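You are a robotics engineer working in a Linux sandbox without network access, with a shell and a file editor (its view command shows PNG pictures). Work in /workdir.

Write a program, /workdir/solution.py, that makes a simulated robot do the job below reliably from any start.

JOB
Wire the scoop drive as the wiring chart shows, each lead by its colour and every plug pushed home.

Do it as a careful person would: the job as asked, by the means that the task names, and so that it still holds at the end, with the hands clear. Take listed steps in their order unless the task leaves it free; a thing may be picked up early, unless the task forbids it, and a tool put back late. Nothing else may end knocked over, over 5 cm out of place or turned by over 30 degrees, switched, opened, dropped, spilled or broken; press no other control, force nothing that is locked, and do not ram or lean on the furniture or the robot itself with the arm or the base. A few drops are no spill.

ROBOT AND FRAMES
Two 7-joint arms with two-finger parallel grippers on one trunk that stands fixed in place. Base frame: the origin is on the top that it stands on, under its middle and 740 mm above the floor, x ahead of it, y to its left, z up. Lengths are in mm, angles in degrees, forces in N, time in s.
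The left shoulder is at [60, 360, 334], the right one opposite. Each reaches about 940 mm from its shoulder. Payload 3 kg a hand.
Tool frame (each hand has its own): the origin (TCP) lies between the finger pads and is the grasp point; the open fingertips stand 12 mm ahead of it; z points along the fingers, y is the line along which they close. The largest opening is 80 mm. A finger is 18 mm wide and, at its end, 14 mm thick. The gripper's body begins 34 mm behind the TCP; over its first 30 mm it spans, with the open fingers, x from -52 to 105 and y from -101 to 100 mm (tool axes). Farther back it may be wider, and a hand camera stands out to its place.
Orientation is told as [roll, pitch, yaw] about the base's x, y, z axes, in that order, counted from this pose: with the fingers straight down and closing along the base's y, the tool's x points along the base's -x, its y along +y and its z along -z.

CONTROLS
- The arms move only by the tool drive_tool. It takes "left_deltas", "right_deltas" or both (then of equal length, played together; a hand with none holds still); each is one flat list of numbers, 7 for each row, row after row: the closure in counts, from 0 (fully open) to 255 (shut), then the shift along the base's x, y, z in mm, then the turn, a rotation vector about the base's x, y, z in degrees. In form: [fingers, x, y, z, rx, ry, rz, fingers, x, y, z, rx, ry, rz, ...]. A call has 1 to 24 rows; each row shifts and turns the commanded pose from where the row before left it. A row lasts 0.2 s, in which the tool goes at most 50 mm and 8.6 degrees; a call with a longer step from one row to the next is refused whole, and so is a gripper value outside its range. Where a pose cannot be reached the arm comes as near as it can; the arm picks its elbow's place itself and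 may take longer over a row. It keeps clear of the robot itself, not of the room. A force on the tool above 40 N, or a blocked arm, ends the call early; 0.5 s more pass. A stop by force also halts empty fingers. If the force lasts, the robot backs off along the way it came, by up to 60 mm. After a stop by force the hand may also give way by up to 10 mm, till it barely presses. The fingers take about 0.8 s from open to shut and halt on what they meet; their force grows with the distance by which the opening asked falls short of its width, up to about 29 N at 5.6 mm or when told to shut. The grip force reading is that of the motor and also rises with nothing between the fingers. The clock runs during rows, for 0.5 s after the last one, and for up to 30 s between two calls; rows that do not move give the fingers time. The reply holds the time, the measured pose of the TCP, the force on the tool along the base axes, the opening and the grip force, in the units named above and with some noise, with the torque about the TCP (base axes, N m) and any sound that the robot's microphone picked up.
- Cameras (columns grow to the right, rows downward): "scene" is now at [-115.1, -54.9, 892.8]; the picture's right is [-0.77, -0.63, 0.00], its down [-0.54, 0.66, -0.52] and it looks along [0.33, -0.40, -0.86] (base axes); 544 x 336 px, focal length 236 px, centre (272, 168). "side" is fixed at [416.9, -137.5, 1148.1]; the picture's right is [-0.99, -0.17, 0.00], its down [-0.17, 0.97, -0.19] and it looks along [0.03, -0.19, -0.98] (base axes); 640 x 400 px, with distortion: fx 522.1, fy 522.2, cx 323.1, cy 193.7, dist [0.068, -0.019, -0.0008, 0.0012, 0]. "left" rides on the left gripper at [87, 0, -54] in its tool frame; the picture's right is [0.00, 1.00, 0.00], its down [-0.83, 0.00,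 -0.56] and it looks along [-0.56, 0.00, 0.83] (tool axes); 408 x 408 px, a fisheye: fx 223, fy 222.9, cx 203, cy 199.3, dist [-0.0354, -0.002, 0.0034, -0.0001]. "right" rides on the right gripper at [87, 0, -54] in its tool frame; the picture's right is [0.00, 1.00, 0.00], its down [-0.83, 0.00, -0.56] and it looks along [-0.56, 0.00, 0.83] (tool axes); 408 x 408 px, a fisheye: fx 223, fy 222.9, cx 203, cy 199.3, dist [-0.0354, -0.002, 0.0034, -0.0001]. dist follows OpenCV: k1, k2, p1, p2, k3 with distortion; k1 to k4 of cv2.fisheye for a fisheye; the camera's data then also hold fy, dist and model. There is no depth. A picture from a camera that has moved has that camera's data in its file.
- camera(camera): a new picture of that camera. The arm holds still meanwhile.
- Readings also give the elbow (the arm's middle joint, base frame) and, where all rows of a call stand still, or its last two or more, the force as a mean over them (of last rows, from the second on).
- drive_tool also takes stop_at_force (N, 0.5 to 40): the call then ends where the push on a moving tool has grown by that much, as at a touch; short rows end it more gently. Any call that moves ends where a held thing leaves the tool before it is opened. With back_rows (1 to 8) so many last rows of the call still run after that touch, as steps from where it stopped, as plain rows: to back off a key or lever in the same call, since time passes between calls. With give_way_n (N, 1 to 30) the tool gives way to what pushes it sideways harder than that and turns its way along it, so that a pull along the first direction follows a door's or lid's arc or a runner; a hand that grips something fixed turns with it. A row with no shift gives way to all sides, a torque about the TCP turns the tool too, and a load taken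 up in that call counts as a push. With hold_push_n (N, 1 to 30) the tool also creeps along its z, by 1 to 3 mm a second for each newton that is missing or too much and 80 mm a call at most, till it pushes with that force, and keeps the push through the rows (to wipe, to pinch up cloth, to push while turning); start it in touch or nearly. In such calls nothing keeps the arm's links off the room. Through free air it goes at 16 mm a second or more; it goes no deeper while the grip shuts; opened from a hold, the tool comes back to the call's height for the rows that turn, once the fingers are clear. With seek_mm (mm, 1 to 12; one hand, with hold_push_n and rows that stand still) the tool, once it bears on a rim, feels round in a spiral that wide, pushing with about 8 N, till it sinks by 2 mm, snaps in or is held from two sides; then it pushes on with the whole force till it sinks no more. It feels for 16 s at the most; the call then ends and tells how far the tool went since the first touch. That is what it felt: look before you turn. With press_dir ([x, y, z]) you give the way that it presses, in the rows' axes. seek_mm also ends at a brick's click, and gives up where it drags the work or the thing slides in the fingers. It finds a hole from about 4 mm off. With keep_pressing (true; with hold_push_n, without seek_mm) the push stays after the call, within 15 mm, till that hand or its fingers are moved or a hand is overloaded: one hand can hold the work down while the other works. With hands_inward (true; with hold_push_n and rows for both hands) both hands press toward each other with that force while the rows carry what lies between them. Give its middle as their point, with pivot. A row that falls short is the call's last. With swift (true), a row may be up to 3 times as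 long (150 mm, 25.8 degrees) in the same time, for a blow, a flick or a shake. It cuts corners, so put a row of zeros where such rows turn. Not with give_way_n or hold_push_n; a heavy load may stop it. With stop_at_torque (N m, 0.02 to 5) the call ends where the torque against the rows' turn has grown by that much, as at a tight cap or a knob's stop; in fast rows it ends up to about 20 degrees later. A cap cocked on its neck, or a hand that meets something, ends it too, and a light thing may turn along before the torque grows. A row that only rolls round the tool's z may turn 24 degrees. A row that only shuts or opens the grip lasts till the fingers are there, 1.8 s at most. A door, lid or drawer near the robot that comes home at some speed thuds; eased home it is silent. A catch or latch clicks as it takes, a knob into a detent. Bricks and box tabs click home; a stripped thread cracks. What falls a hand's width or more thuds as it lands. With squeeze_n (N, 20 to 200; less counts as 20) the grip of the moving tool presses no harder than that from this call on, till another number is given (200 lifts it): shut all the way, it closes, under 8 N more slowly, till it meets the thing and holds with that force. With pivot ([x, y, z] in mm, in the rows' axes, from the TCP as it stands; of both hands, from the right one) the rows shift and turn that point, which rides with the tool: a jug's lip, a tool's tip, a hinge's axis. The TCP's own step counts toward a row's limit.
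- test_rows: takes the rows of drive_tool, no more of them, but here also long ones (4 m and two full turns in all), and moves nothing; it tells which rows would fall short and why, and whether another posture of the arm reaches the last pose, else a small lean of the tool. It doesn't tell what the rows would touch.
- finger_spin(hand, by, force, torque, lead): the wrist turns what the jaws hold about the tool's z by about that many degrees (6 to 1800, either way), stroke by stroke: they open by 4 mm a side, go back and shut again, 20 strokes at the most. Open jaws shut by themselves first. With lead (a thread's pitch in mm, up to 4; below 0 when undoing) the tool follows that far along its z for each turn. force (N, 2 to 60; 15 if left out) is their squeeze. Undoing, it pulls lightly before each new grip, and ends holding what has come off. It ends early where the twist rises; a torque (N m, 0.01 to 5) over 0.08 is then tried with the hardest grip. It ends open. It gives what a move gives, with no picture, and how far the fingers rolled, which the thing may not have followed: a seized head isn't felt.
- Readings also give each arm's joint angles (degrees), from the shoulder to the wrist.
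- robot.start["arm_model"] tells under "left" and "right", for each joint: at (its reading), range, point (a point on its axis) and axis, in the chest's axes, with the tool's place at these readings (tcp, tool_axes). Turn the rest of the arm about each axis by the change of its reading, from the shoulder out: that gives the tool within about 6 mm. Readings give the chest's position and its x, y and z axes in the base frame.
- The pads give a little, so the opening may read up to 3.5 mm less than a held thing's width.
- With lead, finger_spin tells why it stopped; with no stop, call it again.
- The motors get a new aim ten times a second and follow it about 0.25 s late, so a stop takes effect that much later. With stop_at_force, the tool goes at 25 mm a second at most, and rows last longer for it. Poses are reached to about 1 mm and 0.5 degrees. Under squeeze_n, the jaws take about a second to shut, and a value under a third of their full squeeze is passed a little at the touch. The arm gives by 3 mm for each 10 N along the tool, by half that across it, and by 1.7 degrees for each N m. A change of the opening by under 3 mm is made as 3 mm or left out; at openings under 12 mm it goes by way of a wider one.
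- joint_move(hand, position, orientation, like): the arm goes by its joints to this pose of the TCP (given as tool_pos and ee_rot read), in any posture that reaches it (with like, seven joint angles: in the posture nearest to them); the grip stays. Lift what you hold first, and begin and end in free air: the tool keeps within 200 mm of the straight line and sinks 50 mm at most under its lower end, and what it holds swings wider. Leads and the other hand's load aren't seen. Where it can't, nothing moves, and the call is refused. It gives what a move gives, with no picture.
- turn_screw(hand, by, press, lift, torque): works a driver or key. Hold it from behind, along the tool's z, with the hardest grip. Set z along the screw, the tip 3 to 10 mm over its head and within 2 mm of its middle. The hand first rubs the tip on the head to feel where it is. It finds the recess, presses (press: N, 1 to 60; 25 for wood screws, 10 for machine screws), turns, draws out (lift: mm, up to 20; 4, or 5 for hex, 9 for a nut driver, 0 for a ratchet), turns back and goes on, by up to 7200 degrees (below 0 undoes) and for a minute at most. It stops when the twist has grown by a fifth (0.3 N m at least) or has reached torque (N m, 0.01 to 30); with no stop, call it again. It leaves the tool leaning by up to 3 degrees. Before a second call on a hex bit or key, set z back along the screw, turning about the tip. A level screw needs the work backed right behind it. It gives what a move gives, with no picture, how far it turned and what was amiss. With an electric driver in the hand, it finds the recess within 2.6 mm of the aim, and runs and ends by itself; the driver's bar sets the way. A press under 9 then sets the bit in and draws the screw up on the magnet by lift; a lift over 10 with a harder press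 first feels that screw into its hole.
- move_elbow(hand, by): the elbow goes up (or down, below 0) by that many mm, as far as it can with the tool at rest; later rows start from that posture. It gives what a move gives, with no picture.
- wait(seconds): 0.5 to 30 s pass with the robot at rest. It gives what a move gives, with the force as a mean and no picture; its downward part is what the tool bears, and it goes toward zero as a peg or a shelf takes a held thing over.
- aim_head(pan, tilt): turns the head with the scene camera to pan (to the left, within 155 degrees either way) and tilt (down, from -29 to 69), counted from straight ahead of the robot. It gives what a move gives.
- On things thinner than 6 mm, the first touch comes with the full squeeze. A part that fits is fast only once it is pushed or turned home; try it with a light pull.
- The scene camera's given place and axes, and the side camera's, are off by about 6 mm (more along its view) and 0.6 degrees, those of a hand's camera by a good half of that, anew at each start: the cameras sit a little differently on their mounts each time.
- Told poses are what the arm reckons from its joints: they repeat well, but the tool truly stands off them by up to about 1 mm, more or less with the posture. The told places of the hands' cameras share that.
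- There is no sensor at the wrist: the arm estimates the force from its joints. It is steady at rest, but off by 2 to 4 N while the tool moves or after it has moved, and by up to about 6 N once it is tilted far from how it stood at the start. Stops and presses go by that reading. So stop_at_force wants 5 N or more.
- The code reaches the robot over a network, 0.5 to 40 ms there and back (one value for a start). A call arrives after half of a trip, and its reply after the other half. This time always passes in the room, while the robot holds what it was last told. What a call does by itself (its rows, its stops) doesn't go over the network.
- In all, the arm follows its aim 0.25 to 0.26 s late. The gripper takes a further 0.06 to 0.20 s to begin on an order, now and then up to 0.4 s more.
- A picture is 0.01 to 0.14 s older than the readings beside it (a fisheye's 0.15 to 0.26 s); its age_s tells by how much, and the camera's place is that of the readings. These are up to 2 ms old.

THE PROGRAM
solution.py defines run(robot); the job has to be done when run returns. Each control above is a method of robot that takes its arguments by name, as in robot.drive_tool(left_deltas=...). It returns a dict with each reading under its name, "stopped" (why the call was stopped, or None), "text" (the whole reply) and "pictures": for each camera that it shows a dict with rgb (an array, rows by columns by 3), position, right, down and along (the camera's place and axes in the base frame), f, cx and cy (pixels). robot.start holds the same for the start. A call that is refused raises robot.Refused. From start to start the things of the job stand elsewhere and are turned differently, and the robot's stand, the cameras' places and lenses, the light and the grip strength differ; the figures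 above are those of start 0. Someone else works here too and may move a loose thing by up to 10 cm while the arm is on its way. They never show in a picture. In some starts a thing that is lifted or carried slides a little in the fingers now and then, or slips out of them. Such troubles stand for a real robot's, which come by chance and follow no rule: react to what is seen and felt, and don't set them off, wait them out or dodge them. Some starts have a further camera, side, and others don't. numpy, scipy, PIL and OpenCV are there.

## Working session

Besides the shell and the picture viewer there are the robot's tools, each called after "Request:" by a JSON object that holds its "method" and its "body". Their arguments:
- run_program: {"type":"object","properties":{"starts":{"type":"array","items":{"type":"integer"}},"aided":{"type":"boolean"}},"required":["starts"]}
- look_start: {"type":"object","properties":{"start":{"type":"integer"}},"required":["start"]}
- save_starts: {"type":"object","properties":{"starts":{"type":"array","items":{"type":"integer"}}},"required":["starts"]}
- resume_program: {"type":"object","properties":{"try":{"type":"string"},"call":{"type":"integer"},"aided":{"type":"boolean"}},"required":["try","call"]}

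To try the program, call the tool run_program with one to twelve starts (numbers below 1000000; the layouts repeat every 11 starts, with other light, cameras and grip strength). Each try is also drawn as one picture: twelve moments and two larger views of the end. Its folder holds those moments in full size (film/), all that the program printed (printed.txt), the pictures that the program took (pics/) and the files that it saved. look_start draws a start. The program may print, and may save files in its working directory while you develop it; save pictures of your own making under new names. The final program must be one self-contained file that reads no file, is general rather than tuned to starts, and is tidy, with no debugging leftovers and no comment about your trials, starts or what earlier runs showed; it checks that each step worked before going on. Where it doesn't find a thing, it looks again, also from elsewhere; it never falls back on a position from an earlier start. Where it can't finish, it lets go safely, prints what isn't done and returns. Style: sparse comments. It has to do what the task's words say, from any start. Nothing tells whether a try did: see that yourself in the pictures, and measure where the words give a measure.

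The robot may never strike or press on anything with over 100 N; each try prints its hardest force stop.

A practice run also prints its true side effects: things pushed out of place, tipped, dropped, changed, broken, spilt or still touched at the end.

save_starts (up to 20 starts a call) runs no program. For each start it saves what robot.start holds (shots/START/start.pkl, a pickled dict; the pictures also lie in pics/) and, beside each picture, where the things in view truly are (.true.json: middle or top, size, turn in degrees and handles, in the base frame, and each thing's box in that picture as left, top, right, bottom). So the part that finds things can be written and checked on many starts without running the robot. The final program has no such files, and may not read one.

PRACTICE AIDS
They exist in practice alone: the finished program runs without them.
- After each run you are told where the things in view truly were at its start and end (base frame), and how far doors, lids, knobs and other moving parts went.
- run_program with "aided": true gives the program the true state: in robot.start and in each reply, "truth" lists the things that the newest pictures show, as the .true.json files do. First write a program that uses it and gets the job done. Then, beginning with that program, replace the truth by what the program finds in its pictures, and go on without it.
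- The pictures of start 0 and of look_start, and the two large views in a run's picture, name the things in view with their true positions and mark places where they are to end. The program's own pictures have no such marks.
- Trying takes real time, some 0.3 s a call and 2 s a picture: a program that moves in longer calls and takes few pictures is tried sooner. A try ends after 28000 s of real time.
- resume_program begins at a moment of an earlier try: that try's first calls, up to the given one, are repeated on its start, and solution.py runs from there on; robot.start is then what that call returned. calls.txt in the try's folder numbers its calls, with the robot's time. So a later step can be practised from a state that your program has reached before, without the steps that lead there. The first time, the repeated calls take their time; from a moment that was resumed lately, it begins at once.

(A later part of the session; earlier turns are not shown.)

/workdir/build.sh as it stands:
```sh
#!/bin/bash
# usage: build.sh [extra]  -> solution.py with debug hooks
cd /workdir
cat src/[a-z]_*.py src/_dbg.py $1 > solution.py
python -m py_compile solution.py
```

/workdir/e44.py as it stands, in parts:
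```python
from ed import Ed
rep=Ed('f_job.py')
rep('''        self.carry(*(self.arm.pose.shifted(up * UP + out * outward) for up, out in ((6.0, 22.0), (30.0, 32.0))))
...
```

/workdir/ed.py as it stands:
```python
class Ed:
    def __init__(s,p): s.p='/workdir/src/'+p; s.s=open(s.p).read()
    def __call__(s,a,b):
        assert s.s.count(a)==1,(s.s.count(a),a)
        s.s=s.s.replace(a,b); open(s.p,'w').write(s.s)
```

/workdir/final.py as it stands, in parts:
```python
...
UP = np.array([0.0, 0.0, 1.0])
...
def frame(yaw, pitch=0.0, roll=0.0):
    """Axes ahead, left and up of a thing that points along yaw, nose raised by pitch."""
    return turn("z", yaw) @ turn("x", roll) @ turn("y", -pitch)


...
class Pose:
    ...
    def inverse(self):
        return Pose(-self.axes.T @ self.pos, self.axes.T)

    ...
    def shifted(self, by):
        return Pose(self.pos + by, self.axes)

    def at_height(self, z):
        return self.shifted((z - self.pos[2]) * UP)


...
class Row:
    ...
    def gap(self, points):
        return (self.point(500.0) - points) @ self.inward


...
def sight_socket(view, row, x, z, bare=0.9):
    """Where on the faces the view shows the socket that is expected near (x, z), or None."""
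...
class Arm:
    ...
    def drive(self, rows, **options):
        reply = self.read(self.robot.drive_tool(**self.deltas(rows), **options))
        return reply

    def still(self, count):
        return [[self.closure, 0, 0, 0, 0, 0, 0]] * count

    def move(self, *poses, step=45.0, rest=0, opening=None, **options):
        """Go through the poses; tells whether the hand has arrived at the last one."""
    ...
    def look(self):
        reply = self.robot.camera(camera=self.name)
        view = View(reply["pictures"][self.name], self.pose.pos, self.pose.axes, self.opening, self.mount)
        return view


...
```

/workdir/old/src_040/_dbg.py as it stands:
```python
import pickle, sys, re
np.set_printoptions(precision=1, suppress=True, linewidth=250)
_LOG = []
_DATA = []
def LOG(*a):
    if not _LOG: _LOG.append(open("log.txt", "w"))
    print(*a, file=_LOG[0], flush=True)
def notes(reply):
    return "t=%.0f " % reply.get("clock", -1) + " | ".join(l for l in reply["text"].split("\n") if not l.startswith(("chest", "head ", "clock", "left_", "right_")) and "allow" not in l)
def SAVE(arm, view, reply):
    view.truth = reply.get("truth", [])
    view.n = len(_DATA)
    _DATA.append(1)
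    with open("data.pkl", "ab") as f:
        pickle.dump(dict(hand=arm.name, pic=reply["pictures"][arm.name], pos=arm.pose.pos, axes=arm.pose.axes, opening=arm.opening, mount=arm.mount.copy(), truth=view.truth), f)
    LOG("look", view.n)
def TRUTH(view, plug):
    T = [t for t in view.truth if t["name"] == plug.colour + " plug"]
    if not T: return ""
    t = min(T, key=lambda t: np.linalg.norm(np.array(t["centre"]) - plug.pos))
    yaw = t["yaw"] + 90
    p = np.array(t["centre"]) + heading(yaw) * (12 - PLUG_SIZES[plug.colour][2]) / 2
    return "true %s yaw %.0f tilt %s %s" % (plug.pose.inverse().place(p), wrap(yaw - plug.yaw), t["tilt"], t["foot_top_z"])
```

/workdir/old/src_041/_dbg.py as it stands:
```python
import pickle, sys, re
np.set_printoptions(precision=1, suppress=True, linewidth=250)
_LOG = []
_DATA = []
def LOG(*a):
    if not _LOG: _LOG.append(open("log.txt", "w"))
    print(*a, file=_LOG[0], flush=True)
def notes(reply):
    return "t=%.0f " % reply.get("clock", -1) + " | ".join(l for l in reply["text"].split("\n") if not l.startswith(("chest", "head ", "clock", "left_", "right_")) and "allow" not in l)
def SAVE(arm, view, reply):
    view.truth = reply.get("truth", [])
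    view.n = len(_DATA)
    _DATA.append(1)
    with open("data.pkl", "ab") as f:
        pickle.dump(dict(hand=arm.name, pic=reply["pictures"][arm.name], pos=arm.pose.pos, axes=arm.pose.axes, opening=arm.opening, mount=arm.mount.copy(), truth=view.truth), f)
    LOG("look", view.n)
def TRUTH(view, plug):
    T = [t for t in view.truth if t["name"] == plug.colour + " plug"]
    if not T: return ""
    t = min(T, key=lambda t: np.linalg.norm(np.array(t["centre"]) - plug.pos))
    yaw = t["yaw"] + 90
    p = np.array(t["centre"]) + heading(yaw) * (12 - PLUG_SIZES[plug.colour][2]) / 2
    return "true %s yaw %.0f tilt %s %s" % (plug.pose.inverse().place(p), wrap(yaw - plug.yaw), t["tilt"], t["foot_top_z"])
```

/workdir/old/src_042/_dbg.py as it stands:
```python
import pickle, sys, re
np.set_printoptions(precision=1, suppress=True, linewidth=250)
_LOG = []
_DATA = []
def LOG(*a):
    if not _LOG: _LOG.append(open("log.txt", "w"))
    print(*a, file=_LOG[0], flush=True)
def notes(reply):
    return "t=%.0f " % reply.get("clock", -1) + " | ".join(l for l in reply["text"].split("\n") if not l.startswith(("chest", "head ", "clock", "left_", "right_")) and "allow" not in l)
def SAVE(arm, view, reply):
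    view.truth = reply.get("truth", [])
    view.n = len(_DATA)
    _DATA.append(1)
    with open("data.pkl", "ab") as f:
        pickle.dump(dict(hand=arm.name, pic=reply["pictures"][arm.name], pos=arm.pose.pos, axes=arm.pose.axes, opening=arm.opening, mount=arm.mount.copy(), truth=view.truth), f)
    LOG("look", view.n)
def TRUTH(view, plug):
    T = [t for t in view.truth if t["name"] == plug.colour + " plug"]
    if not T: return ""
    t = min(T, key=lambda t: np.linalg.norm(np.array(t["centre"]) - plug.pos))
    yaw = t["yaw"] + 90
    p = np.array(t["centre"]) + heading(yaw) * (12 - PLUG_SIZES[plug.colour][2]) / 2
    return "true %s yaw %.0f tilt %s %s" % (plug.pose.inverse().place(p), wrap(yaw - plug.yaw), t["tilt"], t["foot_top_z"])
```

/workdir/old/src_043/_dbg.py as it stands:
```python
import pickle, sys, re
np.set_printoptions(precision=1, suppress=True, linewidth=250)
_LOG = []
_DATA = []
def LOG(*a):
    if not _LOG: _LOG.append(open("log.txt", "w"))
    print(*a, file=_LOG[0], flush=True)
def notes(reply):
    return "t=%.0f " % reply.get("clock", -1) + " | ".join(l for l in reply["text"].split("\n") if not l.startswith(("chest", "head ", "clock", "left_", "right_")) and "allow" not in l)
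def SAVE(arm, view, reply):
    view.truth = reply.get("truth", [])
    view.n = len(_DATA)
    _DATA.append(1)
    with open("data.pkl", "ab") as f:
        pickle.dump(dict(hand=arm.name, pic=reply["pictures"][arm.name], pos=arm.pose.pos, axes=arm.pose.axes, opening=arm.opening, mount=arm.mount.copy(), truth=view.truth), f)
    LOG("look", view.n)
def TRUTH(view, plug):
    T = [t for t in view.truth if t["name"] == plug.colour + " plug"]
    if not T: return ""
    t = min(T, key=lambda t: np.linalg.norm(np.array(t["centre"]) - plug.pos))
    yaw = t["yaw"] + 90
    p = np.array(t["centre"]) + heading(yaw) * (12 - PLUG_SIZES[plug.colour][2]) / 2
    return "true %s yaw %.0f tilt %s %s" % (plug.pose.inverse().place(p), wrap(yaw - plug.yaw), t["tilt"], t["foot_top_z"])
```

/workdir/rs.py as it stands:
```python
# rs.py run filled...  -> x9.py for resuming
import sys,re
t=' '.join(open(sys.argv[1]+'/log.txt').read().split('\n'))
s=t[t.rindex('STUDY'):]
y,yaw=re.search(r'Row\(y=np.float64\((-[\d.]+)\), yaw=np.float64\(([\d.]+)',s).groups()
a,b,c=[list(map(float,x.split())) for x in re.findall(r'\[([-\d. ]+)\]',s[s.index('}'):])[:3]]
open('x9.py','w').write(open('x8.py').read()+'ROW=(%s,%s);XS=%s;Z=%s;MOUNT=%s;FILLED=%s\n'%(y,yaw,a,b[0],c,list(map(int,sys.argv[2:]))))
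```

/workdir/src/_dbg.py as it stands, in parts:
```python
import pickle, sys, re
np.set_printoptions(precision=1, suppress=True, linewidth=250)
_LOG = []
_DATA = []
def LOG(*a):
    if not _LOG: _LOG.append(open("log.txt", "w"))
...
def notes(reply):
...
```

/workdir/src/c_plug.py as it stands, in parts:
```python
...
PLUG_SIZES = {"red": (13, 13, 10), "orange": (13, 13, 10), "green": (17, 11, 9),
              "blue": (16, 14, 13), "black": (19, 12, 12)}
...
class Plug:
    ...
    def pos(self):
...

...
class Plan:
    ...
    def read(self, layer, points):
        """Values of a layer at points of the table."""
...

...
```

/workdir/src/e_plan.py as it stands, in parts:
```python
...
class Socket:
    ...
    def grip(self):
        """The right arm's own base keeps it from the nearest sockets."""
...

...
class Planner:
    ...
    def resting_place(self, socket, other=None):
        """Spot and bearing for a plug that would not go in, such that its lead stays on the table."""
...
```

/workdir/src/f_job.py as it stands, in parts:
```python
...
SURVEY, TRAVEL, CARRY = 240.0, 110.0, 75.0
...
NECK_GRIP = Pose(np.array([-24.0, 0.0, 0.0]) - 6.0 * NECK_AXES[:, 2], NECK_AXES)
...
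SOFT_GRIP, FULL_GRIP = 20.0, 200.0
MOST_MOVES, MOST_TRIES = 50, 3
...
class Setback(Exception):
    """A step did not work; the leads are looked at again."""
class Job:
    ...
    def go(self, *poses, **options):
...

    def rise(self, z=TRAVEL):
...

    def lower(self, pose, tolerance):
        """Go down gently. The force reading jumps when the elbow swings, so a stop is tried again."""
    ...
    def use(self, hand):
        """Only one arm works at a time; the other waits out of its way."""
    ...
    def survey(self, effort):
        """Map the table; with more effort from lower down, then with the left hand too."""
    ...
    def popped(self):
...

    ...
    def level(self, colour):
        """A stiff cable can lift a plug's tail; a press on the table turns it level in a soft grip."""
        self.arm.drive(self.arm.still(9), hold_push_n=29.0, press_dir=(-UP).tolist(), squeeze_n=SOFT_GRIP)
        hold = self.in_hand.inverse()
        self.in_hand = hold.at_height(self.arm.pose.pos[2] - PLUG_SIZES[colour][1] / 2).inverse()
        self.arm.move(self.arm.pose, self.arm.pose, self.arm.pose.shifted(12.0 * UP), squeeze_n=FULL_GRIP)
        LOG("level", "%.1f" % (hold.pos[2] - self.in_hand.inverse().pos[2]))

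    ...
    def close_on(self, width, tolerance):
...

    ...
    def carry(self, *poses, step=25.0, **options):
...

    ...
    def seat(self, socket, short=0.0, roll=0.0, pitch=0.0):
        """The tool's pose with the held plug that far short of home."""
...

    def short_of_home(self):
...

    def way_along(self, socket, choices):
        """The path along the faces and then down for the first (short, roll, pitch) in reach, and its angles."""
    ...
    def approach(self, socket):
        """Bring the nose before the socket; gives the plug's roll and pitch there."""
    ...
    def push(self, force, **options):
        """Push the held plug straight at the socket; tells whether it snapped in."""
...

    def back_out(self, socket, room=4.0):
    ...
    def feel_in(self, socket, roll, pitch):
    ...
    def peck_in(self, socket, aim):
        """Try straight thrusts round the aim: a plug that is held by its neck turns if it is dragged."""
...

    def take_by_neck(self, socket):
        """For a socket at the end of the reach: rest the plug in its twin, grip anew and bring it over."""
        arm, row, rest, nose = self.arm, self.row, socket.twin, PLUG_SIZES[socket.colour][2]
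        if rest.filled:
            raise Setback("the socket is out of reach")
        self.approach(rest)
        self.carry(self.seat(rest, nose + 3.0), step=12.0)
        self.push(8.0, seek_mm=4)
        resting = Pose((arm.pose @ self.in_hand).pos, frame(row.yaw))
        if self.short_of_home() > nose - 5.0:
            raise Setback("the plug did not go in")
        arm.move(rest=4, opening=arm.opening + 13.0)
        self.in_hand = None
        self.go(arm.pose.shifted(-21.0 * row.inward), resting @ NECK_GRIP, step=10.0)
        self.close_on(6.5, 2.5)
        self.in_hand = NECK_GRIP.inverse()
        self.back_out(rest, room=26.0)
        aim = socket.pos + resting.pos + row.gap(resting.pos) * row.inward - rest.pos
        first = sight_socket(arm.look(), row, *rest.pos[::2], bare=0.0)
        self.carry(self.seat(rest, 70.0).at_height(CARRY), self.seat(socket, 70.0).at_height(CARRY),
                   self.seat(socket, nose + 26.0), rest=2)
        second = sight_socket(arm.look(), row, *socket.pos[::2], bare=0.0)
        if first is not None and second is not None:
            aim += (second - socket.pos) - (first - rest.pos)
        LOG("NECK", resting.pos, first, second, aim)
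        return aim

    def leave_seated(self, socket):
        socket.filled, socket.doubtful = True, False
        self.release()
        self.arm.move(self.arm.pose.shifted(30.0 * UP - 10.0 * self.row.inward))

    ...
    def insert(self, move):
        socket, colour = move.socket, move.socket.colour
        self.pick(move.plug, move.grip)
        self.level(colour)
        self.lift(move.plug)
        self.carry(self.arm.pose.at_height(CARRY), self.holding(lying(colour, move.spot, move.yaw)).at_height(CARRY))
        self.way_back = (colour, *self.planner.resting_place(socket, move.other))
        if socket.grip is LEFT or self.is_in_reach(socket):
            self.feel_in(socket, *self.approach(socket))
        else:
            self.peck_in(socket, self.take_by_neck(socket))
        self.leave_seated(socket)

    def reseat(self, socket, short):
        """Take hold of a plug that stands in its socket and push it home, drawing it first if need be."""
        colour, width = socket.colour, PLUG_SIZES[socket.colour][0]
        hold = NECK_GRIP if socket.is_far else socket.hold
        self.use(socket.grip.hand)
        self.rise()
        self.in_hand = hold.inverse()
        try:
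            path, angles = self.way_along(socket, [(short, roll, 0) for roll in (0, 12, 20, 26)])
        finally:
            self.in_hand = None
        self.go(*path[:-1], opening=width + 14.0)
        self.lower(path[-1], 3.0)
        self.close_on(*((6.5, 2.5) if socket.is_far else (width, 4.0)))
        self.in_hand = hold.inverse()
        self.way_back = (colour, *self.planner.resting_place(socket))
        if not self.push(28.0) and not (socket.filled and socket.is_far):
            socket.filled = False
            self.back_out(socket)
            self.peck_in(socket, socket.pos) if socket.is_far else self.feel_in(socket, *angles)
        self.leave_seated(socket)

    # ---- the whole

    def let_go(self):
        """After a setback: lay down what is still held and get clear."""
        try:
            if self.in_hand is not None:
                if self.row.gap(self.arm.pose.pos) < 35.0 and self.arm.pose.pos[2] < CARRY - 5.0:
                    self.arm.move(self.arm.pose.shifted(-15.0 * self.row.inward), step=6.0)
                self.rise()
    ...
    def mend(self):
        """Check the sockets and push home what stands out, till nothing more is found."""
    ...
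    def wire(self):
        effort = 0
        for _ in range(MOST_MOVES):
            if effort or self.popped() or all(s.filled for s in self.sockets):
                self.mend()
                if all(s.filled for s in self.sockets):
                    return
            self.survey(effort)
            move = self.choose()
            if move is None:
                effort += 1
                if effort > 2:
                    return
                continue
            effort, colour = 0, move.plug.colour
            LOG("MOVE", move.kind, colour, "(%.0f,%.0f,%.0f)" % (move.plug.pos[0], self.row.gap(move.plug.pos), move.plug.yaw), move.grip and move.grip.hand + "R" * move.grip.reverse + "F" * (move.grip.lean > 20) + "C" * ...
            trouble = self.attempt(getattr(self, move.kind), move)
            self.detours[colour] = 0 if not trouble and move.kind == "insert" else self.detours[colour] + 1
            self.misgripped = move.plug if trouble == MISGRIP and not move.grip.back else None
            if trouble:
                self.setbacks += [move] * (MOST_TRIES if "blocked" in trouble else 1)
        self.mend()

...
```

```bash
cd /workdir; grep -h -B3 -A14 "^level" runs/049_start169/log.txt | head -24 | cut -c1-250; echo; grep -h "PUSH 8.0" -A3 runs/0[34]*/log.txt | grep -E "PUSH|^right 5" | cut -c1-110 | paste - - | head -40
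```

```text
left 5 {} [ 315.4 -287.1   18. ] [0.1, 7.6, -17.6] 12.2 [0.1, -0.2, 0.3] [61. 54.  8. 83. -1. 48. 49.] None t=172 
left 9 {'hold_push_n': 29.0, 'press_dir': [-0.0, -0.0, -1.0], 'squeeze_n': 20.0} [ 316.9 -288.3   13.2] [0.0, 7.6, -17.7] 12.6 [0.0, 0.1, 0.5] [61. 55.  8. 83. -1. 48. 49.] stopped in row 4 (left hand): the force on the tool passed its limit at 40 N 
left 3 {'squeeze_n': 200.0} [ 317.3 -288.7   24.9] [0.0, 7.6, -17.7] 12.6 [0.4, -0.7, 0.1] [61. 54.  8. 83. -1. 49. 49.] None t=174 stops so far: 1, the hardest at 40 N
level 4.4
free
left 4 {} [ 316.8 -288.4   55.5] [0.0, 7.6, -17.7] 12.6 [0.0, -0.8, -0.9] [60. 50.  8. 84. -1. 51. 49.] None t=176 stops so far: 1, the hardest at 40 N
left 4 {} [ 314.8 -342.9   74.4] [0.0, 8.0, -16.6] 12.6 [-0.7, -0.5, 0.1] [63. 58.  8. 65. -1. 62. 52.] None t=177 stops so far: 1, the hardest at 40 N
test [ 142.4 -192.3   38.8] left hand would fall short: row 1, 2, 3 (row 1: the arm would meet the robot's body; short by 15.0 mm and 5.0 degrees; another posture of the arm reaches the last pose)
test [ 142.4 -190.3   38.9] every row is in reach
left 19 {} [ 142.6 -190.    59.3] [-0.2, 10.4, -90.4] 12.6 [0.6, 0.2, 0.6] [ 60.  34.  22. 116. -20.  44.   5.] None t=181 stops so far: 1, the hardest at 40 N
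left 3 {} [ 142.5 -190.6   38.7] [-0.2, 10.3, -89.9] 12.6 [-0.6, -0.2, 0.1] [ 61.  36.  21. 116. -21.  42.   6.] None t=182 stops so far: 1, the hardest at 40 N
angles [0.0, 2.5]
left 1 {} [ 142.3 -179.3   40.1] [0.1, 10.7, -89.8] 12.6 [-1.0, 0.1, -1.4] [ 61.  35.  21. 118. -21.  42.   6.] None t=183 stops so far: 1, the hardest at 40 N
left 10 {'hold_push_n': 26.0, 'press_dir': [-0.0008306742943396827, 0.9999996549900488, 0.0], 'seek_mm': 4} [ 139.  -176.    42.8] [-0.2, 9.0, -91.9] 12.6 [1.2, -2.0, -0.7] [ 60.  34.  21. 120. -22.  39.   5.] stopped in row 10 (left hand): it sank a
PUSH 26.0 4 9.8 t=191 the left tool went since the first touch: [-1.3, 0.2, 1.1] | stops so far: 1, the hardest at 40 N | stop
left 1 {} [ 139.1 -179.4   42.5] [-0.3, 9.2, -91.8] 12.6 [-0.2, 0.3, 0.3] [ 60.  34.  21. 119. -21.  40.   5.] None t=192 stops so far: 1, the hardest at 40 N
left 1 {} [ 138.7 -180.2   42.7] [-0.3, 9.2, -91.8] 12.6 [0.0, 0.2, -0.4] [ 60.  34.  21. 119. -21.  40.   5.] None t=193 stops so far: 1, the hardest at 40 N
left 1 {} [ 142.7 -179.1   39. ] [0.4, 10.4, -90.2] 12.6 [-1.9, -0.7, -1.1] [ 61.  35.  20. 118. -22.  41.   6.] None t=193 stops so far: 1, the hardest at 40 N
--
left 5 {} [ 318.6 -297.6   16.9] [0.1, 7.6, -12.2] 12.2 [-1.2, -0.3, -0.9] [67. 55.  0. 80.  8. 49. 50.] None t=288 stops so far: 1, the hardest at 40 N
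left 9 {'hold_push_n': 29.0, 'press_dir': [-0.0, -0.0, -1.0], 'squeeze_n': 20.0} [ 320.  -300.7   13.2] [-0.3, 7.4, -11.8] 12.6 [-3.8, 7.3, 29.5] [67. 56.  0. 79.  8. 49. 50.] None t=290 stops so far: 1, the hardest at 40 N
left 3 {'squeeze_n': 200.0} [ 319.8 -299.7   13.3] [-0.4, 7.5, -12.4] 12.2 [0.5, -3.5, 6.7] [67. 56.  1. 80.  8. 49. 50.] None t=291 stops so far: 1, the hardest at 40 N
level 4.4
free

PUSH 8.0 4 6.1 t=759 the right tool went since the first touch: [-0.4, 4.6, 0.3] | stopped in row 10 (right ha	right 5 {} [ 612.3 -192.9   40.1] [-18.2, -9.5, 93.1] 6.6 [1.0, 0.8, 1.0] [  7.  34.  11. 131.  16.  -4. -92.]
PUSH 8.0 4 8.0 t=639 the right tool went since the first touch: [-0.9, 4.1, 0.2] | stopped in row 10 (right ha	right 5 {} [ 611.9 -194.3   40.3] [-18.3, -9.6, 93.4] 5.9 [-0.5, -0.4, 1.0] [  7.  34.  12. 131.  21.  -4. -98
PUSH 8.0 4 5.6 t=650 the right tool went since the first touch: [-0.5, 6.8, 1.0] | stops so far: 1, the hardes	right 5 {} [ 612.8 -194.4   40.2] [-18.2, -9.3, 93.3] 6.0 [-2.7, -1.7, -0.1] [  11.   34.   10.  129.   34.   
PUSH 8.0 4 4.8 t=1115 the right tool went since the first touch: [-0.5, 4.0, 0.4] | stopped in row 10 (right h	right 5 {} [ 612.9 -193.9   39.6] [-18.3, -9.5, 93.1] 6.5 [0.0, -2.3, 1.4] [  6.  34.  11. 131.   6.  -4. -83.
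PUSH 8.0 4 7.6 t=643 the right tool went since the first touch: [-0.6, 5.7, 0.5] | stopped in row 10 (right ha	right 5 {} [ 611.7 -195.1   40.6] [-18.3, -9.7, 93.2] 6.0 [0.1, 1.6, 1.4] [  6.  34.  12. 131.  10.  -4. -88.]
PUSH 8.0 4 5.7 t=740 the right tool went since the first touch: [-0.5, 4.2, 0.7] | stopped in row 10 (right ha	right 5 {} [ 612.5 -194.3   40. ] [-18.3, -9.4, 93.2] 6.0 [0.4, -1.9, 0.5] [  11.   34.   10.  129.   34.   -3
PUSH 8.0 4 7.3 t=653 the right tool went since the first touch: [-1.5, 7.6, 1.1] | stopped in row 10 (right ha	right 5 {} [ 613.  -194.4   40. ] [-18.2, -9.5, 93.4] 6.3 [-0.6, 3.2, 0.5] [  7.  34.  11. 131.  16.  -4. -93.
PUSH 8.0 4 7.6 t=631 the right tool went since the first touch: [-0.7, 4.9, 0.5] | stopped in row 10 (right ha	right 5 {} [ 612.9 -194.9   40.3] [-17.9, -9.7, 93.2] 5.9 [3.0, 0.0, 1.4] [  6.  34.  12. 131.  12.  -4. -90.]
PUSH 8.0 4 4.1 t=634 the right tool went since the first touch: [-0.7, 4.6, 0.4] | stopped in row 10 (right ha	right 5 {} [ 612.  -191.8   41. ] [-17.5, -9.4, 93.2] 16.6 [0.9, -1.9, -0.4] [  12.   33.    9.  129.   34.   
```

```bash
cd /workdir; sed -n 1,60p src/c_plug.py; cat x8.py; cat ps.py
```

```text
# ---------------------------------------------------------------- plugs

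# Width and height of a plug's body and the length of its nose.
PLUG_SIZES = {"red": (13, 13, 10), "orange": (13, 13, 10), "green": (17, 11, 9),
              "blue": (16, 14, 13), "black": (19, 12, 12)}
BODY_HALF = 13.0
# Weights of red, green and blue in the contrast of a plug with what is round it.
CONTRASTS = {"red": (0.5, -0.6, -0.5), "orange": (0.7, -0.2, -0.9), "green": (-0.9, 0.7, -0.3),
             "blue": (-0.8, -0.2, 0.6), "black": (-0.5, -0.5, -0.4)}
ON_TABLE = np.array([[1, 0, 0, 0, 0, 0], [0, 1, 0, 0, 0, 0], [0, 0, 0, 0, 0, 2.5]])
IN_SOCKET = np.array([[1, 0, 0, 0, 0, 0], [0, 0.3, 0, 0, 0, 0]])


@dataclass
class Plug:
    colour: str
    pose: Pose
    score: float = 0.0

    @property
    def pos(self):
        return self.pose.pos

    @property
    def yaw(self):
        return bearing(self.pose.axes[:, 0])


def lying(colour, pos, yaw):
    return Pose(np.array([pos[0], pos[1], PLUG_SIZES[colour][1] / 2]), frame(yaw))


def outline(view, colour, pose):
    """Points of the plug that lie on its outline in the view, and the outward normals there."""
    half = np.array([BODY_HALF, *np.array(PLUG_SIZES[colour][:2]) / 2])
    corners = np.vstack([box((-1, 1), (-1, 1), (-1, 1)) * (half - 0.9 * (1 - axis)) for axis in np.eye(3)])
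    uv = view.project(pose.place(corners))
    order = cv2.convexHull(uv.astype(np.float32), returnPoints=False)[:, 0]
    points, normals = [], []
    for a, b in zip(order, np.roll(order, -1)):
        edge = uv[b] - uv[a]
        length = np.linalg.norm(edge)
        count = int(length * np.linalg.norm(pose.pos - view.place) / view.focal[0] / 1.5)
        for share in (np.arange(count) + 0.5) / max(count, 1):
            points.append(corners[a] + share * (corners[b] - corners[a]))
            normals.append([edge[1] / length, -edge[0] / length])
    across = np.cross([1.0, 0.0, 0.0], pose.inverse().place(view.place))
    across /= np.linalg.norm(across)
    for back, radius in zip(np.linspace(15.0, 27.0, 9), np.linspace(3.8, 2.4, 9)):
        for side in (across, -across):
            point = side * radius - [back, 0.0, 0.0]
            on, out = view.project(pose.place([point, point + side]))
            if cv2.pointPolygonTest(uv[order].astype(np.float32), tuple(on), True) < -1.0:
                points.append(point)
                normals.append((out - on) / np.linalg.norm(out - on))
    return np.array(points), np.array(normals)


def study(self):
    self.right.move(self.right.pose.at_height(240))
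    self.row = row = Row(*ROW, 298.0)
    self.right.mount[:] = MOUNT
    places = row.point(np.array(XS), 0.0, Z)
    for colour, terminals in dict(red=(0,1),orange=(2,3),black=(4,7),green=(5,8),blue=(6,9)).items():
        west, east = (Socket(colour, places[k], places[k] - BEND_GAP * row.inward, filled=k in FILLED) for k in terminals)
        west.twin, east.twin = east, west
        self.sockets += [west, east]
    return True
Job.study = study
import sys,re,collections
# outcome of each insertion's pushes, by hand and socket
S=collections.defaultdict(list)
for r in sys.argv[1:]:
    try: L=open(r+'/log.txt').read().split('\n')
    except: continue
    key=None
    for l in L:
        if l.startswith('MOVE'):
            m=re.match(r'MOVE (\w+) (\w+) \S+ (\S+) s(\d+)',l);key=None
            if m and m[1]=='insert':
                lay=int(r.split('start')[1])%11
                x=int(m[4])-50*(lay==1);k=min(range(10),key=lambda i:abs([140,252,318,415,465,515,565,662,728,840][i]-x))
                key=(k,m[2],m[3]);S[key].append([r[5:].replace('_start','/')])
        elif l.startswith('PUSH') and key:
            m=l.split();S[key][-1].append(m[3]+('+' if 'snap' in l else 'N'))
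for k in sorted(S):
    v=[x for x in S[k] if len(x)>1];bad=[x for x in v if not x[1].endswith('+')]
    print(k,len(v),'first miss',len(bad),' ; '.join(' '.join(x) for x in bad))
```

```bash
cd /workdir; ls -d runs/04[4-8]*; for d in runs/04[4-8]*; do echo $d; head -3 $d/calls.txt | cut -c1-200; grep -E "^T |^level" $d/log.txt | head -5 | cut -c1-200; done
```

```text
runs/044_start156
runs/045_start156
runs/046_start156
runs/047_start156
runs/048_start156
runs/044_start156
1 2.2 s drive_tool
2 5.7 s drive_tool
3 5.8 s camera
T start [([139.0, -224.0, 35.0], 0.0, 83, [24.0, 46.0]), ([352.0, -393.0, 7.0], -85.0, 90, [0.0, 13.0])]
T pushed [([141.0, -218.0, 36.0], 1.0, 85, [26.0, 46.0]), ([352.0, -394.0, 7.0], -87.0, 90, [0.0, 13.0])]
T out [([141.0, -226.0, 36.0], 1.0, 85, [25.0, 46.0]), ([353.0, -395.0, 7.0], -86.0, 90, [0.0, 13.0])]
T pushed [([140.0, -218.0, 36.0], -1.0, 84, [26.0, 47.0]), ([353.0, -397.0, 7.0], -91.0, 90, [0.0, 13.0])]
T out [([140.0, -226.0, 36.0], -1.0, 84, [25.0, 47.0]), ([354.0, -397.0, 7.0], -90.0, 90, [0.0, 13.0])]
runs/045_start156
1 2.2 s drive_tool
2 5.7 s drive_tool
3 5.8 s camera
T start [([352.0, -393.0, 7.0], -85.0, 90, [0.0, 13.0])]
T pushed [([352.0, -394.0, 7.0], -87.0, 90, [0.0, 13.0])]
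T rocked [([352.0, -394.0, 7.0], -87.0, 90, [0.0, 13.0])]
runs/046_start156
1 2.2 s drive_tool
2 5.7 s drive_tool
3 5.8 s camera
T start {'([312.0, -343.0, 8.0], 84.0, 83, [-1.0, 18.0])'}
T closed {'([313.0, -342.0, 8.0], 84.0, 83, [-1.0, 17.0])'}
T pressed {'([313.0, -344.0, 8.0], 84.0, 84, [-1.0, 17.0])'}
T lifted {'([312.0, -339.0, 25.0], 84.0, 83, [16.0, 35.0])', '([311.0, -339.0, 25.0], 84.0, 83, [16.0, 35.0])'}
T opened {'([312.0, -342.0, 8.0], 85.0, 82, [-1.0, 18.0])'}
runs/047_start156
1 2.2 s drive_tool
2 5.7 s drive_tool
3 5.8 s camera
T closed 44.2 {'([313.0, -341.0, 8.0], 84.0, 83, [-1.0, 17.0])'}
level 4.1
T levelled 44.2 {'([314.0, -343.0, 7.0], 84.0, 88, [0.0, 14.0])'}
T lifted 44.5 {'([312.0, -341.0, 11.0], 84.0, 88, [4.0, 19.0])'}
T near 43.7 set()
runs/048_start156
1 2.2 s drive_tool
2 5.7 s drive_tool
3 5.8 s camera
level 3.8
level 1.0
level 2.1
level 0.5
level 0.2
```

```bash
cd /workdir; head -5 runs/047_start156/log.txt | cut -c1-250; cat runs/047_start156/printed.txt | head; tail -5 runs/047_start156/calls.txt; wc -l runs/047_start156/calls.txt; diff <(cat runs/047_start156/calls.txt) <(cat runs/043_start156/calls.txt) | head -8
```

```text
left 5 {} [ 314.9 -341.9   15.8] [0.1, 8.0, -6.0] 12.2 [0.2, -1.1, 1.7] [67. 64.  2. 64.  6. 56. 58.] None t=150 
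look 0
T closed 44.2 {'([313.0, -341.0, 8.0], 84.0, 83, [-1.0, 17.0])'}
left 9 {'hold_push_n': 29.0, 'press_dir': [-0.0, -0.0, -1.0], 'squeeze_n': 20.0} [ 316.3 -343.3   13.5] [0.0, 8.1, -5.5] 12.6 [-3.8, 13.5, 29.3] [67. 64.  2. 64.  7. 56. 59.] None t=152 
left 2 {'squeeze_n': 200.0} [ 316.4 -343.5   13.5] [0.0, 8.0, -5.7] 12.2 [-4.1, 10.2, 28.2] [67. 64.  2. 64.  6. 56. 59.] None t=153 
128 197.4 s drive_tool
129 197.4 s camera
130 197.5 s camera
131 198.4 s drive_tool
132 199.1 s drive_tool
132 runs/047_start156/calls.txt
76,132c76,804
< 76 147.6 s drive_tool
< 77 149.6 s drive_tool
< 78 149.6 s camera
< 79 149.7 s camera
< 80 152.0 s drive_tool
< 81 152.9 s drive_tool
< 82 153.0 s camera
```

```bash
cd /workdir; sed -n 73,82p runs/043_start156/calls.txt; echo; sed -n 73,82p runs/047_start156/calls.txt; grep -n "t=14[4-9]\|t=15[0-2]" runs/043_start156/log.txt | cut -c1-220
```

```text
73 144.9 s joint_move
74 144.9 s camera
75 146.1 s drive_tool
76 147.5 s drive_tool
77 149.4 s drive_tool
78 151.3 s drive_tool
79 152.7 s drive_tool
80 153.8 s drive_tool
81 153.8 s test_rows
82 153.8 s test_rows

73 144.9 s joint_move
74 144.9 s camera
75 146.1 s drive_tool
76 147.6 s drive_tool
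77 149.6 s drive_tool
78 149.6 s camera
79 149.7 s camera
80 152.0 s drive_tool
81 152.9 s drive_tool
82 153.0 s camera
99:jump left [ 315.3 -343.2  111.1] [68. 53.  1. 69.  8. 61. 62.] None t=145 
102:left 2 {} [ 314.4 -342.    40.6] [-0.1, 8.0, -5.1] 21.5 [0.7, -0.3, 0.4] [68. 60.  2. 67.  7. 56. 59.] None t=146 
103:left 1 {'stop_at_force': 12} [ 314.7 -342.4   16.2] [0.0, 8.1, -5.6] 21.5 [0.3, -1.2, 1.3] [68. 64.  2. 65.  7. 56. 59.] None t=148 
104:left 5 {} [ 314.7 -342.4   16.2] [0.0, 8.1, -5.6] 12.2 [0.3, -1.1, 1.2] [68. 64.  2. 65.  7. 56. 59.] None t=149 
105:left 7 {'hold_push_n': 21.0, 'press_dir': [-0.0, -0.0, -1.0]} [ 315.5 -344.3   15.6] [-0.2, 8.3, -6.0] 12.2 [-2.3, 5.5, 21.4] [67. 64.  2. 63.  7. 56. 58.] None t=151 
```

```bash
cd /workdir; cat > x13.py <<'E'
def truth(arm, tag):
    T = arm.look().truth + arm.robot.camera(camera="scene").get("truth", [])
    LOG("T", tag, arm.reply["left_grasp_force"], arm.opening, {str((t["centre"], t["yaw"], t["tilt"], t["foot_top_z"])) for t in T if t["name"] == "red plug" and t["centre"][0] < 330})
def run(robot):
    job = Job(robot)
    job.arm = arm = job.left
    start = arm.pose
    for stages in [[(20, 7)], [(14, 4), (26, 5)], [(24, 7)], [(14, 4), (29, 6)], [(16, 7)], [(12, 3), (21, 3), (29, 5)]]:
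        LOG("TRY", stages)
        job.close_on(12.0, 1.5)
        truth(arm, "closed")
        for force, rows in stages:
            arm.drive(arm.still(rows), hold_push_n=force, press_dir=(-UP).tolist(), squeeze_n=SOFT_GRIP)
        arm.move(arm.pose, arm.pose, arm.pose.shifted(12.0 * UP), squeeze_n=FULL_GRIP)
        arm.move(start.shifted(15 * UP), rest=1)
        truth(arm, "lifted")
        arm.move(start, step=5.0)
        arm.move(rest=4, opening=21.0)
        arm.move(start, rest=1)
E
./build.sh x13.py
```

```text
(no output)
```

Request:
{"method": "resume_program", "body": {"try": "043_start156", "call": 76, "aided": true}}

```text
start 156: the program ran to its end; ended at 209 s after 70 calls; force stops 0; side effects: none; picture: runs/050_start156/film.png
truly, at the start (base frame, mm): red lead middle [285.0, -449.0, 4.0]; red plug middle [129.0, -461.0, 7.0], turned 92.0 degrees; red plug middle [443.0, -456.0, 7.0], turned -94.0 degrees; orange lead middle [300.0, -263.0, 3.0]; orange plug middle [144.0, -273.0, 7.0], turned 94.0 degrees; orange plug middle [456.0, -250.0, 7.0], turned -85.0 degrees; black lead middle [672.0, -296.0, 7.0]; black plug middle [493.0, -269.0, 6.0], turned 72.0 degrees; black plug middle [849.0, -274.0, 7.0], turned -76.0 degrees; green lead middle [578.0, -329.0, 5.0]; green plug middle [395.0, -336.0, 6.0], turned 86.0 degrees; green plug middle [762.0, -310.0, 6.0], turned -87.0 degrees; blue lead middle [532.0, -448.0, 3.0]; blue plug middle [305.0, -464.0, 7.0], turned 93.0 degrees; blue plug middle [760.0, -438.0, 7.0], turned -86.0 degrees; wiring chart middle [490.0, -16.0, 140.0], turned 0.0 degrees
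truly, at the end (base frame, mm): red lead middle [466.0, -349.0, 8.0]; red plug middle [310.0, -342.0, 8.0], turned 84.0 degrees; red plug middle [622.0, -367.0, 7.0], turned -93.0 degrees; orange lead middle [300.0, -263.0, 3.0]; orange plug middle [144.0, -273.0, 7.0], turned 94.0 degrees; orange plug middle [456.0, -250.0, 7.0], turned -85.0 degrees; black lead middle [672.0, -296.0, 7.0]; black plug middle [493.0, -269.0, 6.0], turned 72.0 degrees; black plug middle [849.0, -274.0, 7.0], turned -76.0 degrees; green lead middle [578.0, -328.0, 5.0]; green plug middle [394.0, -336.0, 6.0], turned 86.0 degrees; green plug middle [762.0, -310.0, 6.0], turned -87.0 degrees; blue lead middle [531.0, -450.0, 3.0]; blue plug middle [304.0, -464.0, 7.0], turned 92.0 degrees; blue plug middle [760.0, -438.0, 7.0], turned -87.0 degrees; wiring chart middle [490.0, -16.0, 140.0], turned 0.0 degrees
```

```bash
cd /workdir; grep -E "^T|hold_push" runs/050_start156/log.txt | sed -E "s/'press_dir.*20.0\}//" | cut -c1-170
```

```text
TRY [(20, 7)]
T closed 44.2 12.2 {'([313.0, -341.0, 8.0], 84.0, 83, [-1.0, 17.0])'}
left 7 {'hold_push_n': 20,  [ 316.2 -343.4   13.5] [-0.1, 7.9, -5.7] 12.6 [-1.3, 5.0, 19.9] [67. 64.  2. 64.  7. 56. 59.] None t=152 
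T lifted 44.2 12.2 {'([312.0, -341.0, 25.0], 84.0, 88, [17.0, 32.0])'}
TRY [(14, 4), (26, 5)]
T closed 44.3 12.2 {'([312.0, -342.0, 8.0], 84.0, 83, [-1.0, 17.0])'}
left 4 {'hold_push_n': 14,  [ 315.3 -343.2   15.3] [0.0, 8.2, -6.1] 12.6 [-1.7, 3.1, 13.7] [67. 64.  2. 64.  6. 56. 58.] None t=161 
left 5 {'hold_push_n': 26,  [ 316.4 -343.6   13.5] [-0.1, 8.2, -6.0] 12.6 [-3.3, 8.6, 25.4] [67. 65.  2. 63.  6. 56. 58.] None t=162 
T lifted 43.8 12.2 {'([311.0, -341.0, 23.0], 84.0, 88, [15.0, 30.0])'}
TRY [(24, 7)]
T closed 43.5 12.2 {'([312.0, -341.0, 8.0], 84.0, 83, [-1.0, 18.0])'}
left 7 {'hold_push_n': 24,  [ 316.4 -343.5   13.9] [0.0, 8.4, -6.0] 12.6 [-3.2, 10.0, 25.7] [67. 65.  2. 63.  6. 56. 58.] None t=172 
T lifted 44.0 12.2 {'([311.0, -341.0, 22.0], 84.0, 87, [14.0, 30.0])', '([311.0, -341.0, 22.0], 84.0, 87, [14.0, 29.0])'}
TRY [(14, 4), (29, 6)]
T closed 44.3 12.2 {'([312.0, -342.0, 8.0], 84.0, 83, [-1.0, 17.0])'}
left 4 {'hold_push_n': 14,  [ 315.2 -343.1   15.8] [-0.2, 8.0, -6.1] 12.6 [-1.4, 2.9, 13.4] [67. 64.  2. 64.  6. 56. 58.] None t=180 
left 6 {'hold_push_n': 29,  [ 316.1 -344.1   13.6] [-0.2, 7.9, -5.9] 12.6 [-4.7, 10.8, 28.1] [67. 64.  2. 64.  6. 56. 59.] None t=182 
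T lifted 43.8 12.2 {'([311.0, -340.0, 20.0], 83.0, 90, [13.0, 27.0])'}
TRY [(16, 7)]
T closed 44.0 12.2 {'([311.0, -341.0, 8.0], 85.0, 83, [-1.0, 17.0])'}
left 7 {'hold_push_n': 16,  [ 316.1 -343.3   13.7] [-0.2, 8.4, -6.1] 12.6 [-0.6, 1.9, 14.6] [67. 64.  3. 64.  6. 56. 58.] None t=192 
T lifted 44.2 12.2 {'([311.0, -341.0, 24.0], 84.0, 87, [17.0, 32.0])', '([311.0, -341.0, 24.0], 84.0, 87, [16.0, 32.0])'}
TRY [(12, 3), (21, 3), (29, 5)]
T closed 43.8 12.2 {'([311.0, -342.0, 8.0], 84.0, 83, [-1.0, 18.0])'}
left 3 {'hold_push_n': 12,  [ 315.5 -343.6   15.8] [0.1, 8.4, -6.1] 12.6 [-1.2, 0.6, 10.7] [67. 64.  3. 63.  6. 56. 59.] None t=200 
left 3 {'hold_push_n': 21,  [ 316.2 -343.8   13.7] [0.0, 8.1, -6.1] 12.6 [-2.6, 6.2, 21.0] [67. 65.  3. 63.  6. 56. 59.] None t=202 
left 5 {'hold_push_n': 29,  [ 316.2 -343.9   13.7] [0.0, 8.0, -6.1] 12.6 [-5.0, 11.9, 29.3] [67. 65.  3. 63.  6. 56. 59.] None t=204 
T lifted 43.9 12.2 {'([309.0, -340.0, 21.0], 84.0, 88, [14.0, 29.0])'}
```

```bash
cd /workdir; cp -r src old/src_049; cat > e46.py <<'E'
from ed import Ed
rep=Ed('f_job.py')
rep('''self.arm.drive(self.arm.still(9), hold_push_n=29.0,''','''self.arm.drive(self.arm.still(8), hold_push_n=21.0,''')
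rep('''self.arm.pose.shifted(12.0 * UP), squeeze_n=FULL_GRIP)''','''self.arm.pose.shifted(10.0 * UP), squeeze_n=FULL_GRIP)''')
s=open('src/f_job.py').read()
a=s.index('    def take_by_neck(self, socket):'); b=s.index('    def leave_seated(')
rep(s[a:b],'''    def grip_neck(self):
        """Close on the neck of a plug that stands in a socket, farther back if its body is in the way."""
        wide = self.arm.opening
        for _ in range(2):
            self.arm.move(rest=5, opening=0.0)
            if self.arm.opening < 9.0:
                break
            self.arm.move(rest=4, opening=wide)
            self.go(self.arm.pose.shifted(-3.0 * self.row.inward))
        self.close_on(6.5, 2.5)
        self.in_hand = NECK_GRIP.inverse()

    def change_grip(self, rest):
        """Stand the plug loosely in this socket and take it by its neck; gives where the hole was felt."""
        arm, row, nose = self.arm, self.row, PLUG_SIZES[rest.colour][2]
        if rest.filled:
            raise Setback("the socket is out of reach")
        self.approach(rest)
        self.carry(self.seat(rest, nose + 3.0), step=12.0)
        self.push(8.0, seek_mm=4)
        short, held = self.short_of_home(), (arm.pose @ self.in_hand).pos
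        if short > nose - 4.0:
            raise Setback("the plug did not go in")
        arm.move(rest=4, opening=arm.opening + 13.0)
        self.in_hand = None
        resting = Pose(held - max(6.5 - short, 0.0) * row.inward, frame(row.yaw))
        self.go(arm.pose.shifted(-21.0 * row.inward), resting @ NECK_GRIP, step=10.0)
        self.grip_neck()
        return held + row.gap(held) * row.inward

    def bring_over(self, socket, felt):
        """Move a plug, held by its neck, from the twin socket into this one at the end of the reach."""
        arm, row, rest = self.arm, self.row, socket.twin
        self.back_out(rest, room=26.0)
        aim = socket.pos + felt - rest.pos
        first = sight_socket(arm.look(), row, *rest.pos[::2], bare=0.0)
        self.carry(self.seat(rest, 70.0).at_height(CARRY), self.seat(socket, 70.0).at_height(CARRY),
                   self.seat(socket, PLUG_SIZES[socket.colour][2] + 26.0), rest=2)
        second = sight_socket(arm.look(), row, *socket.pos[::2], bare=0.0)
        if first is not None and second is not None:
            aim += (second - socket.pos) - (first - rest.pos)
        LOG("NECK", felt, first, second, aim)
        self.peck_in(socket, aim)

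''')
rep('''            self.peck_in(socket, self.take_by_neck(socket))
''','''            self.bring_over(socket, self.change_grip(socket.twin))
''')
s=open('src/f_job.py').read()
a=s.index('    def reseat(self, socket, short):'); b=s.index('    # ---- the whole')
rep(s[a:b],'''    def take_in_socket(self, socket, short, by_neck):
        """Take hold of a plug that stands that far out of its socket; gives its roll and pitch in the hand."""
        hold, width = NECK_GRIP if by_neck else socket.hold, PLUG_SIZES[socket.colour][0]
        self.use(socket.grip.hand)
        self.rise()
        self.in_hand = hold.inverse()
        try:
            path, angles = self.way_along(socket, [(short, roll, 0) for roll in (0, 12, 20, 26)])
        finally:
            self.in_hand = None
        self.go(*path[:-1], opening=width + 14.0)
        self.lower(path[-1], 3.0)
        self.grip_neck() if by_neck else self.close_on(width, 4.0)
        self.in_hand = hold.inverse()
        self.way_back = (socket.colour, *self.planner.resting_place(socket))
        return angles

    def reseat(self, socket, short):
        """Push home a plug that stands in its socket, drawing it first if need be."""
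        if socket.twin.is_far and not socket.twin.filled and not socket.filled:
            self.take_in_socket(socket, short, True)
            socket.doubtful = False
            self.bring_over(socket.twin, socket.pos)
            return self.leave_seated(socket.twin)
        angles = self.take_in_socket(socket, short, socket.is_far)
        if not self.push(28.0) and not (socket.filled and socket.is_far):
            socket.filled = False
            self.back_out(socket)
            self.peck_in(socket, socket.pos) if socket.is_far else self.feel_in(socket, *angles)
        self.leave_seated(socket)

''')
rep('''        effort = 0
        for _ in range(MOST_MOVES):
            if effort or self.popped() or all(s.filled for s in self.sockets):
                self.mend()
''','''        effort, stranded = 0, False
        for _ in range(MOST_MOVES):
            if effort or stranded or self.popped() or all(s.filled for s in self.sockets):
                self.mend()
''')
rep('''            self.misgripped = move.plug if''','''            stranded = trouble and move.kind == "insert"
            self.misgripped = move.plug if''')
E
python e46.py; grep -n "t=63[3-9]\|t=64[01]" runs/049_start199/log.txt | cut -c1-60; grep -n " 63[3-9]\.\| 64[01]\." runs/049_start199/calls.txt; python rs.py runs/049_start199 0 1 2 3 4 5 7 8; cat x9.py | tail -2
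```

```text
453:right 10 {'hold_push_n': 8.0, 'press_dir': [-0.003147195
454:PUSH 8.0 4 4.1 t=634 the right tool went since the first
455:right 4 {} [ 614.4 -169.8   44.2] [0.0, -11.1, 89.6] 28.
456:right 6 {} [ 613.2 -192.    41.3] [-18.1, -9.4, 93.3] 28
457:right 5 {} [ 612.  -191.8   41. ] [-17.5, -9.4, 93.2] 16
459:right 3 {} [ 612.7 -191.3   40.8] [-18.2, -9.7, 93.3] 25
460:right 2 {} [ 612.6 -191.2  110.4] [-18.2, -9.6, 93.3] 25
320:320 633.7 s drive_tool
321:321 635.3 s drive_tool
322:322 637.1 s drive_tool
323:323 638.9 s drive_tool
324:324 640.2 s drive_tool
325:325 641.3 s drive_tool
Job.study = study
ROW=(-149.73559415828143,90.18032132643528);XS=[191.1, 302.6, 368.4, 465.5, 515.2, 565.3, 615.0, 712.0, 778.1, 890.7];Z=34.8;MOUNT=[2.6, 0.6, 4.0, 0.0, -0.0, 0.5];FILLED=[0, 1, 2, 3, 4, 5, 7, 8]
```

```bash
cd /workdir; cat x9.py > x14.py; cat >> x14.py <<'E'
_wire = Job.wire
def wire(self):
    self.survey(0); self.mend(); _wire(self)
Job.wire = wire
E
./build.sh x14.py
```

```text
(no output)
```

Request:
{"method": "resume_program", "body": {"try": "049_start199", "call": 325}}

```text
start 199: the program ran to its end; ended at 2217 s after 989 calls; force stops 2, the hardest at 40 N; side effects: none; picture: runs/051_start199/film.png
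truly, at the start (base frame, mm): red lead middle [356.0, -360.0, 3.0]; red plug middle [207.0, -410.0, 7.0], turned 109.0 degrees; red plug middle [505.0, -310.0, 7.0], turned -71.0 degrees; orange lead middle [451.0, -242.0, 3.0]; orange plug middle [297.0, -274.0, 7.0], turned 102.0 degrees; orange plug middle [604.0, -211.0, 7.0], turned -78.0 degrees; black lead middle [670.0, -196.0, 3.0]; black plug middle [488.0, -211.0, 6.0], turned 95.0 degrees; black plug middle [853.0, -180.0, 6.0], turned -85.0 degrees; green lead middle [726.0, -285.0, 3.0]; green plug middle [541.0, -259.0, 6.0], turned 82.0 degrees; green plug middle [910.0, -310.0, 6.0], turned -98.0 degrees; blue lead middle [603.0, -378.0, 3.0]; blue plug middle [375.0, -398.0, 7.0], turned 95.0 degrees; blue plug middle [830.0, -358.0, 7.0], turned -85.0 degrees; wiring chart middle [512.0, 37.0, 140.0], turned 1.0 degrees
truly, at the end (base frame, mm): red lead middle [256.0, -246.0, 20.0]; red plug middle [190.0, -164.0, 34.0], turned 0.0 degrees; red plug middle [302.0, -165.0, 33.0], turned 0.0 degrees; orange lead middle [405.0, -245.0, 21.0]; orange plug middle [368.0, -164.0, 34.0], turned 0.0 degrees; orange plug middle [465.0, -164.0, 34.0], turned 0.0 degrees; black lead middle [621.0, -248.0, 20.0]; black plug middle [515.0, -163.0, 34.0], turned 0.0 degrees; black plug middle [712.0, -163.0, 34.0], turned 0.0 degrees; green lead middle [674.0, -248.0, 17.0]; green plug middle [565.0, -164.0, 34.0], turned 1.0 degrees; green plug middle [778.0, -164.0, 34.0], turned 0.0 degrees; blue lead middle [729.0, -339.0, 16.0]; blue plug middle [672.0, -183.0, 7.0], turned -166.0 degrees; blue plug middle [831.0, -386.0, 11.0], turned 47.0 degrees; wiring chart middle [512.0, 37.0, 140.0], turned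 1.0 degrees
truly, parts that move: stapler arm turns from 0 (shut) to 9 (open) degrees: -0 at the start, -0 to -0 on the way, -0 at the end
Not done: plugs that are not home: blue, blue
```

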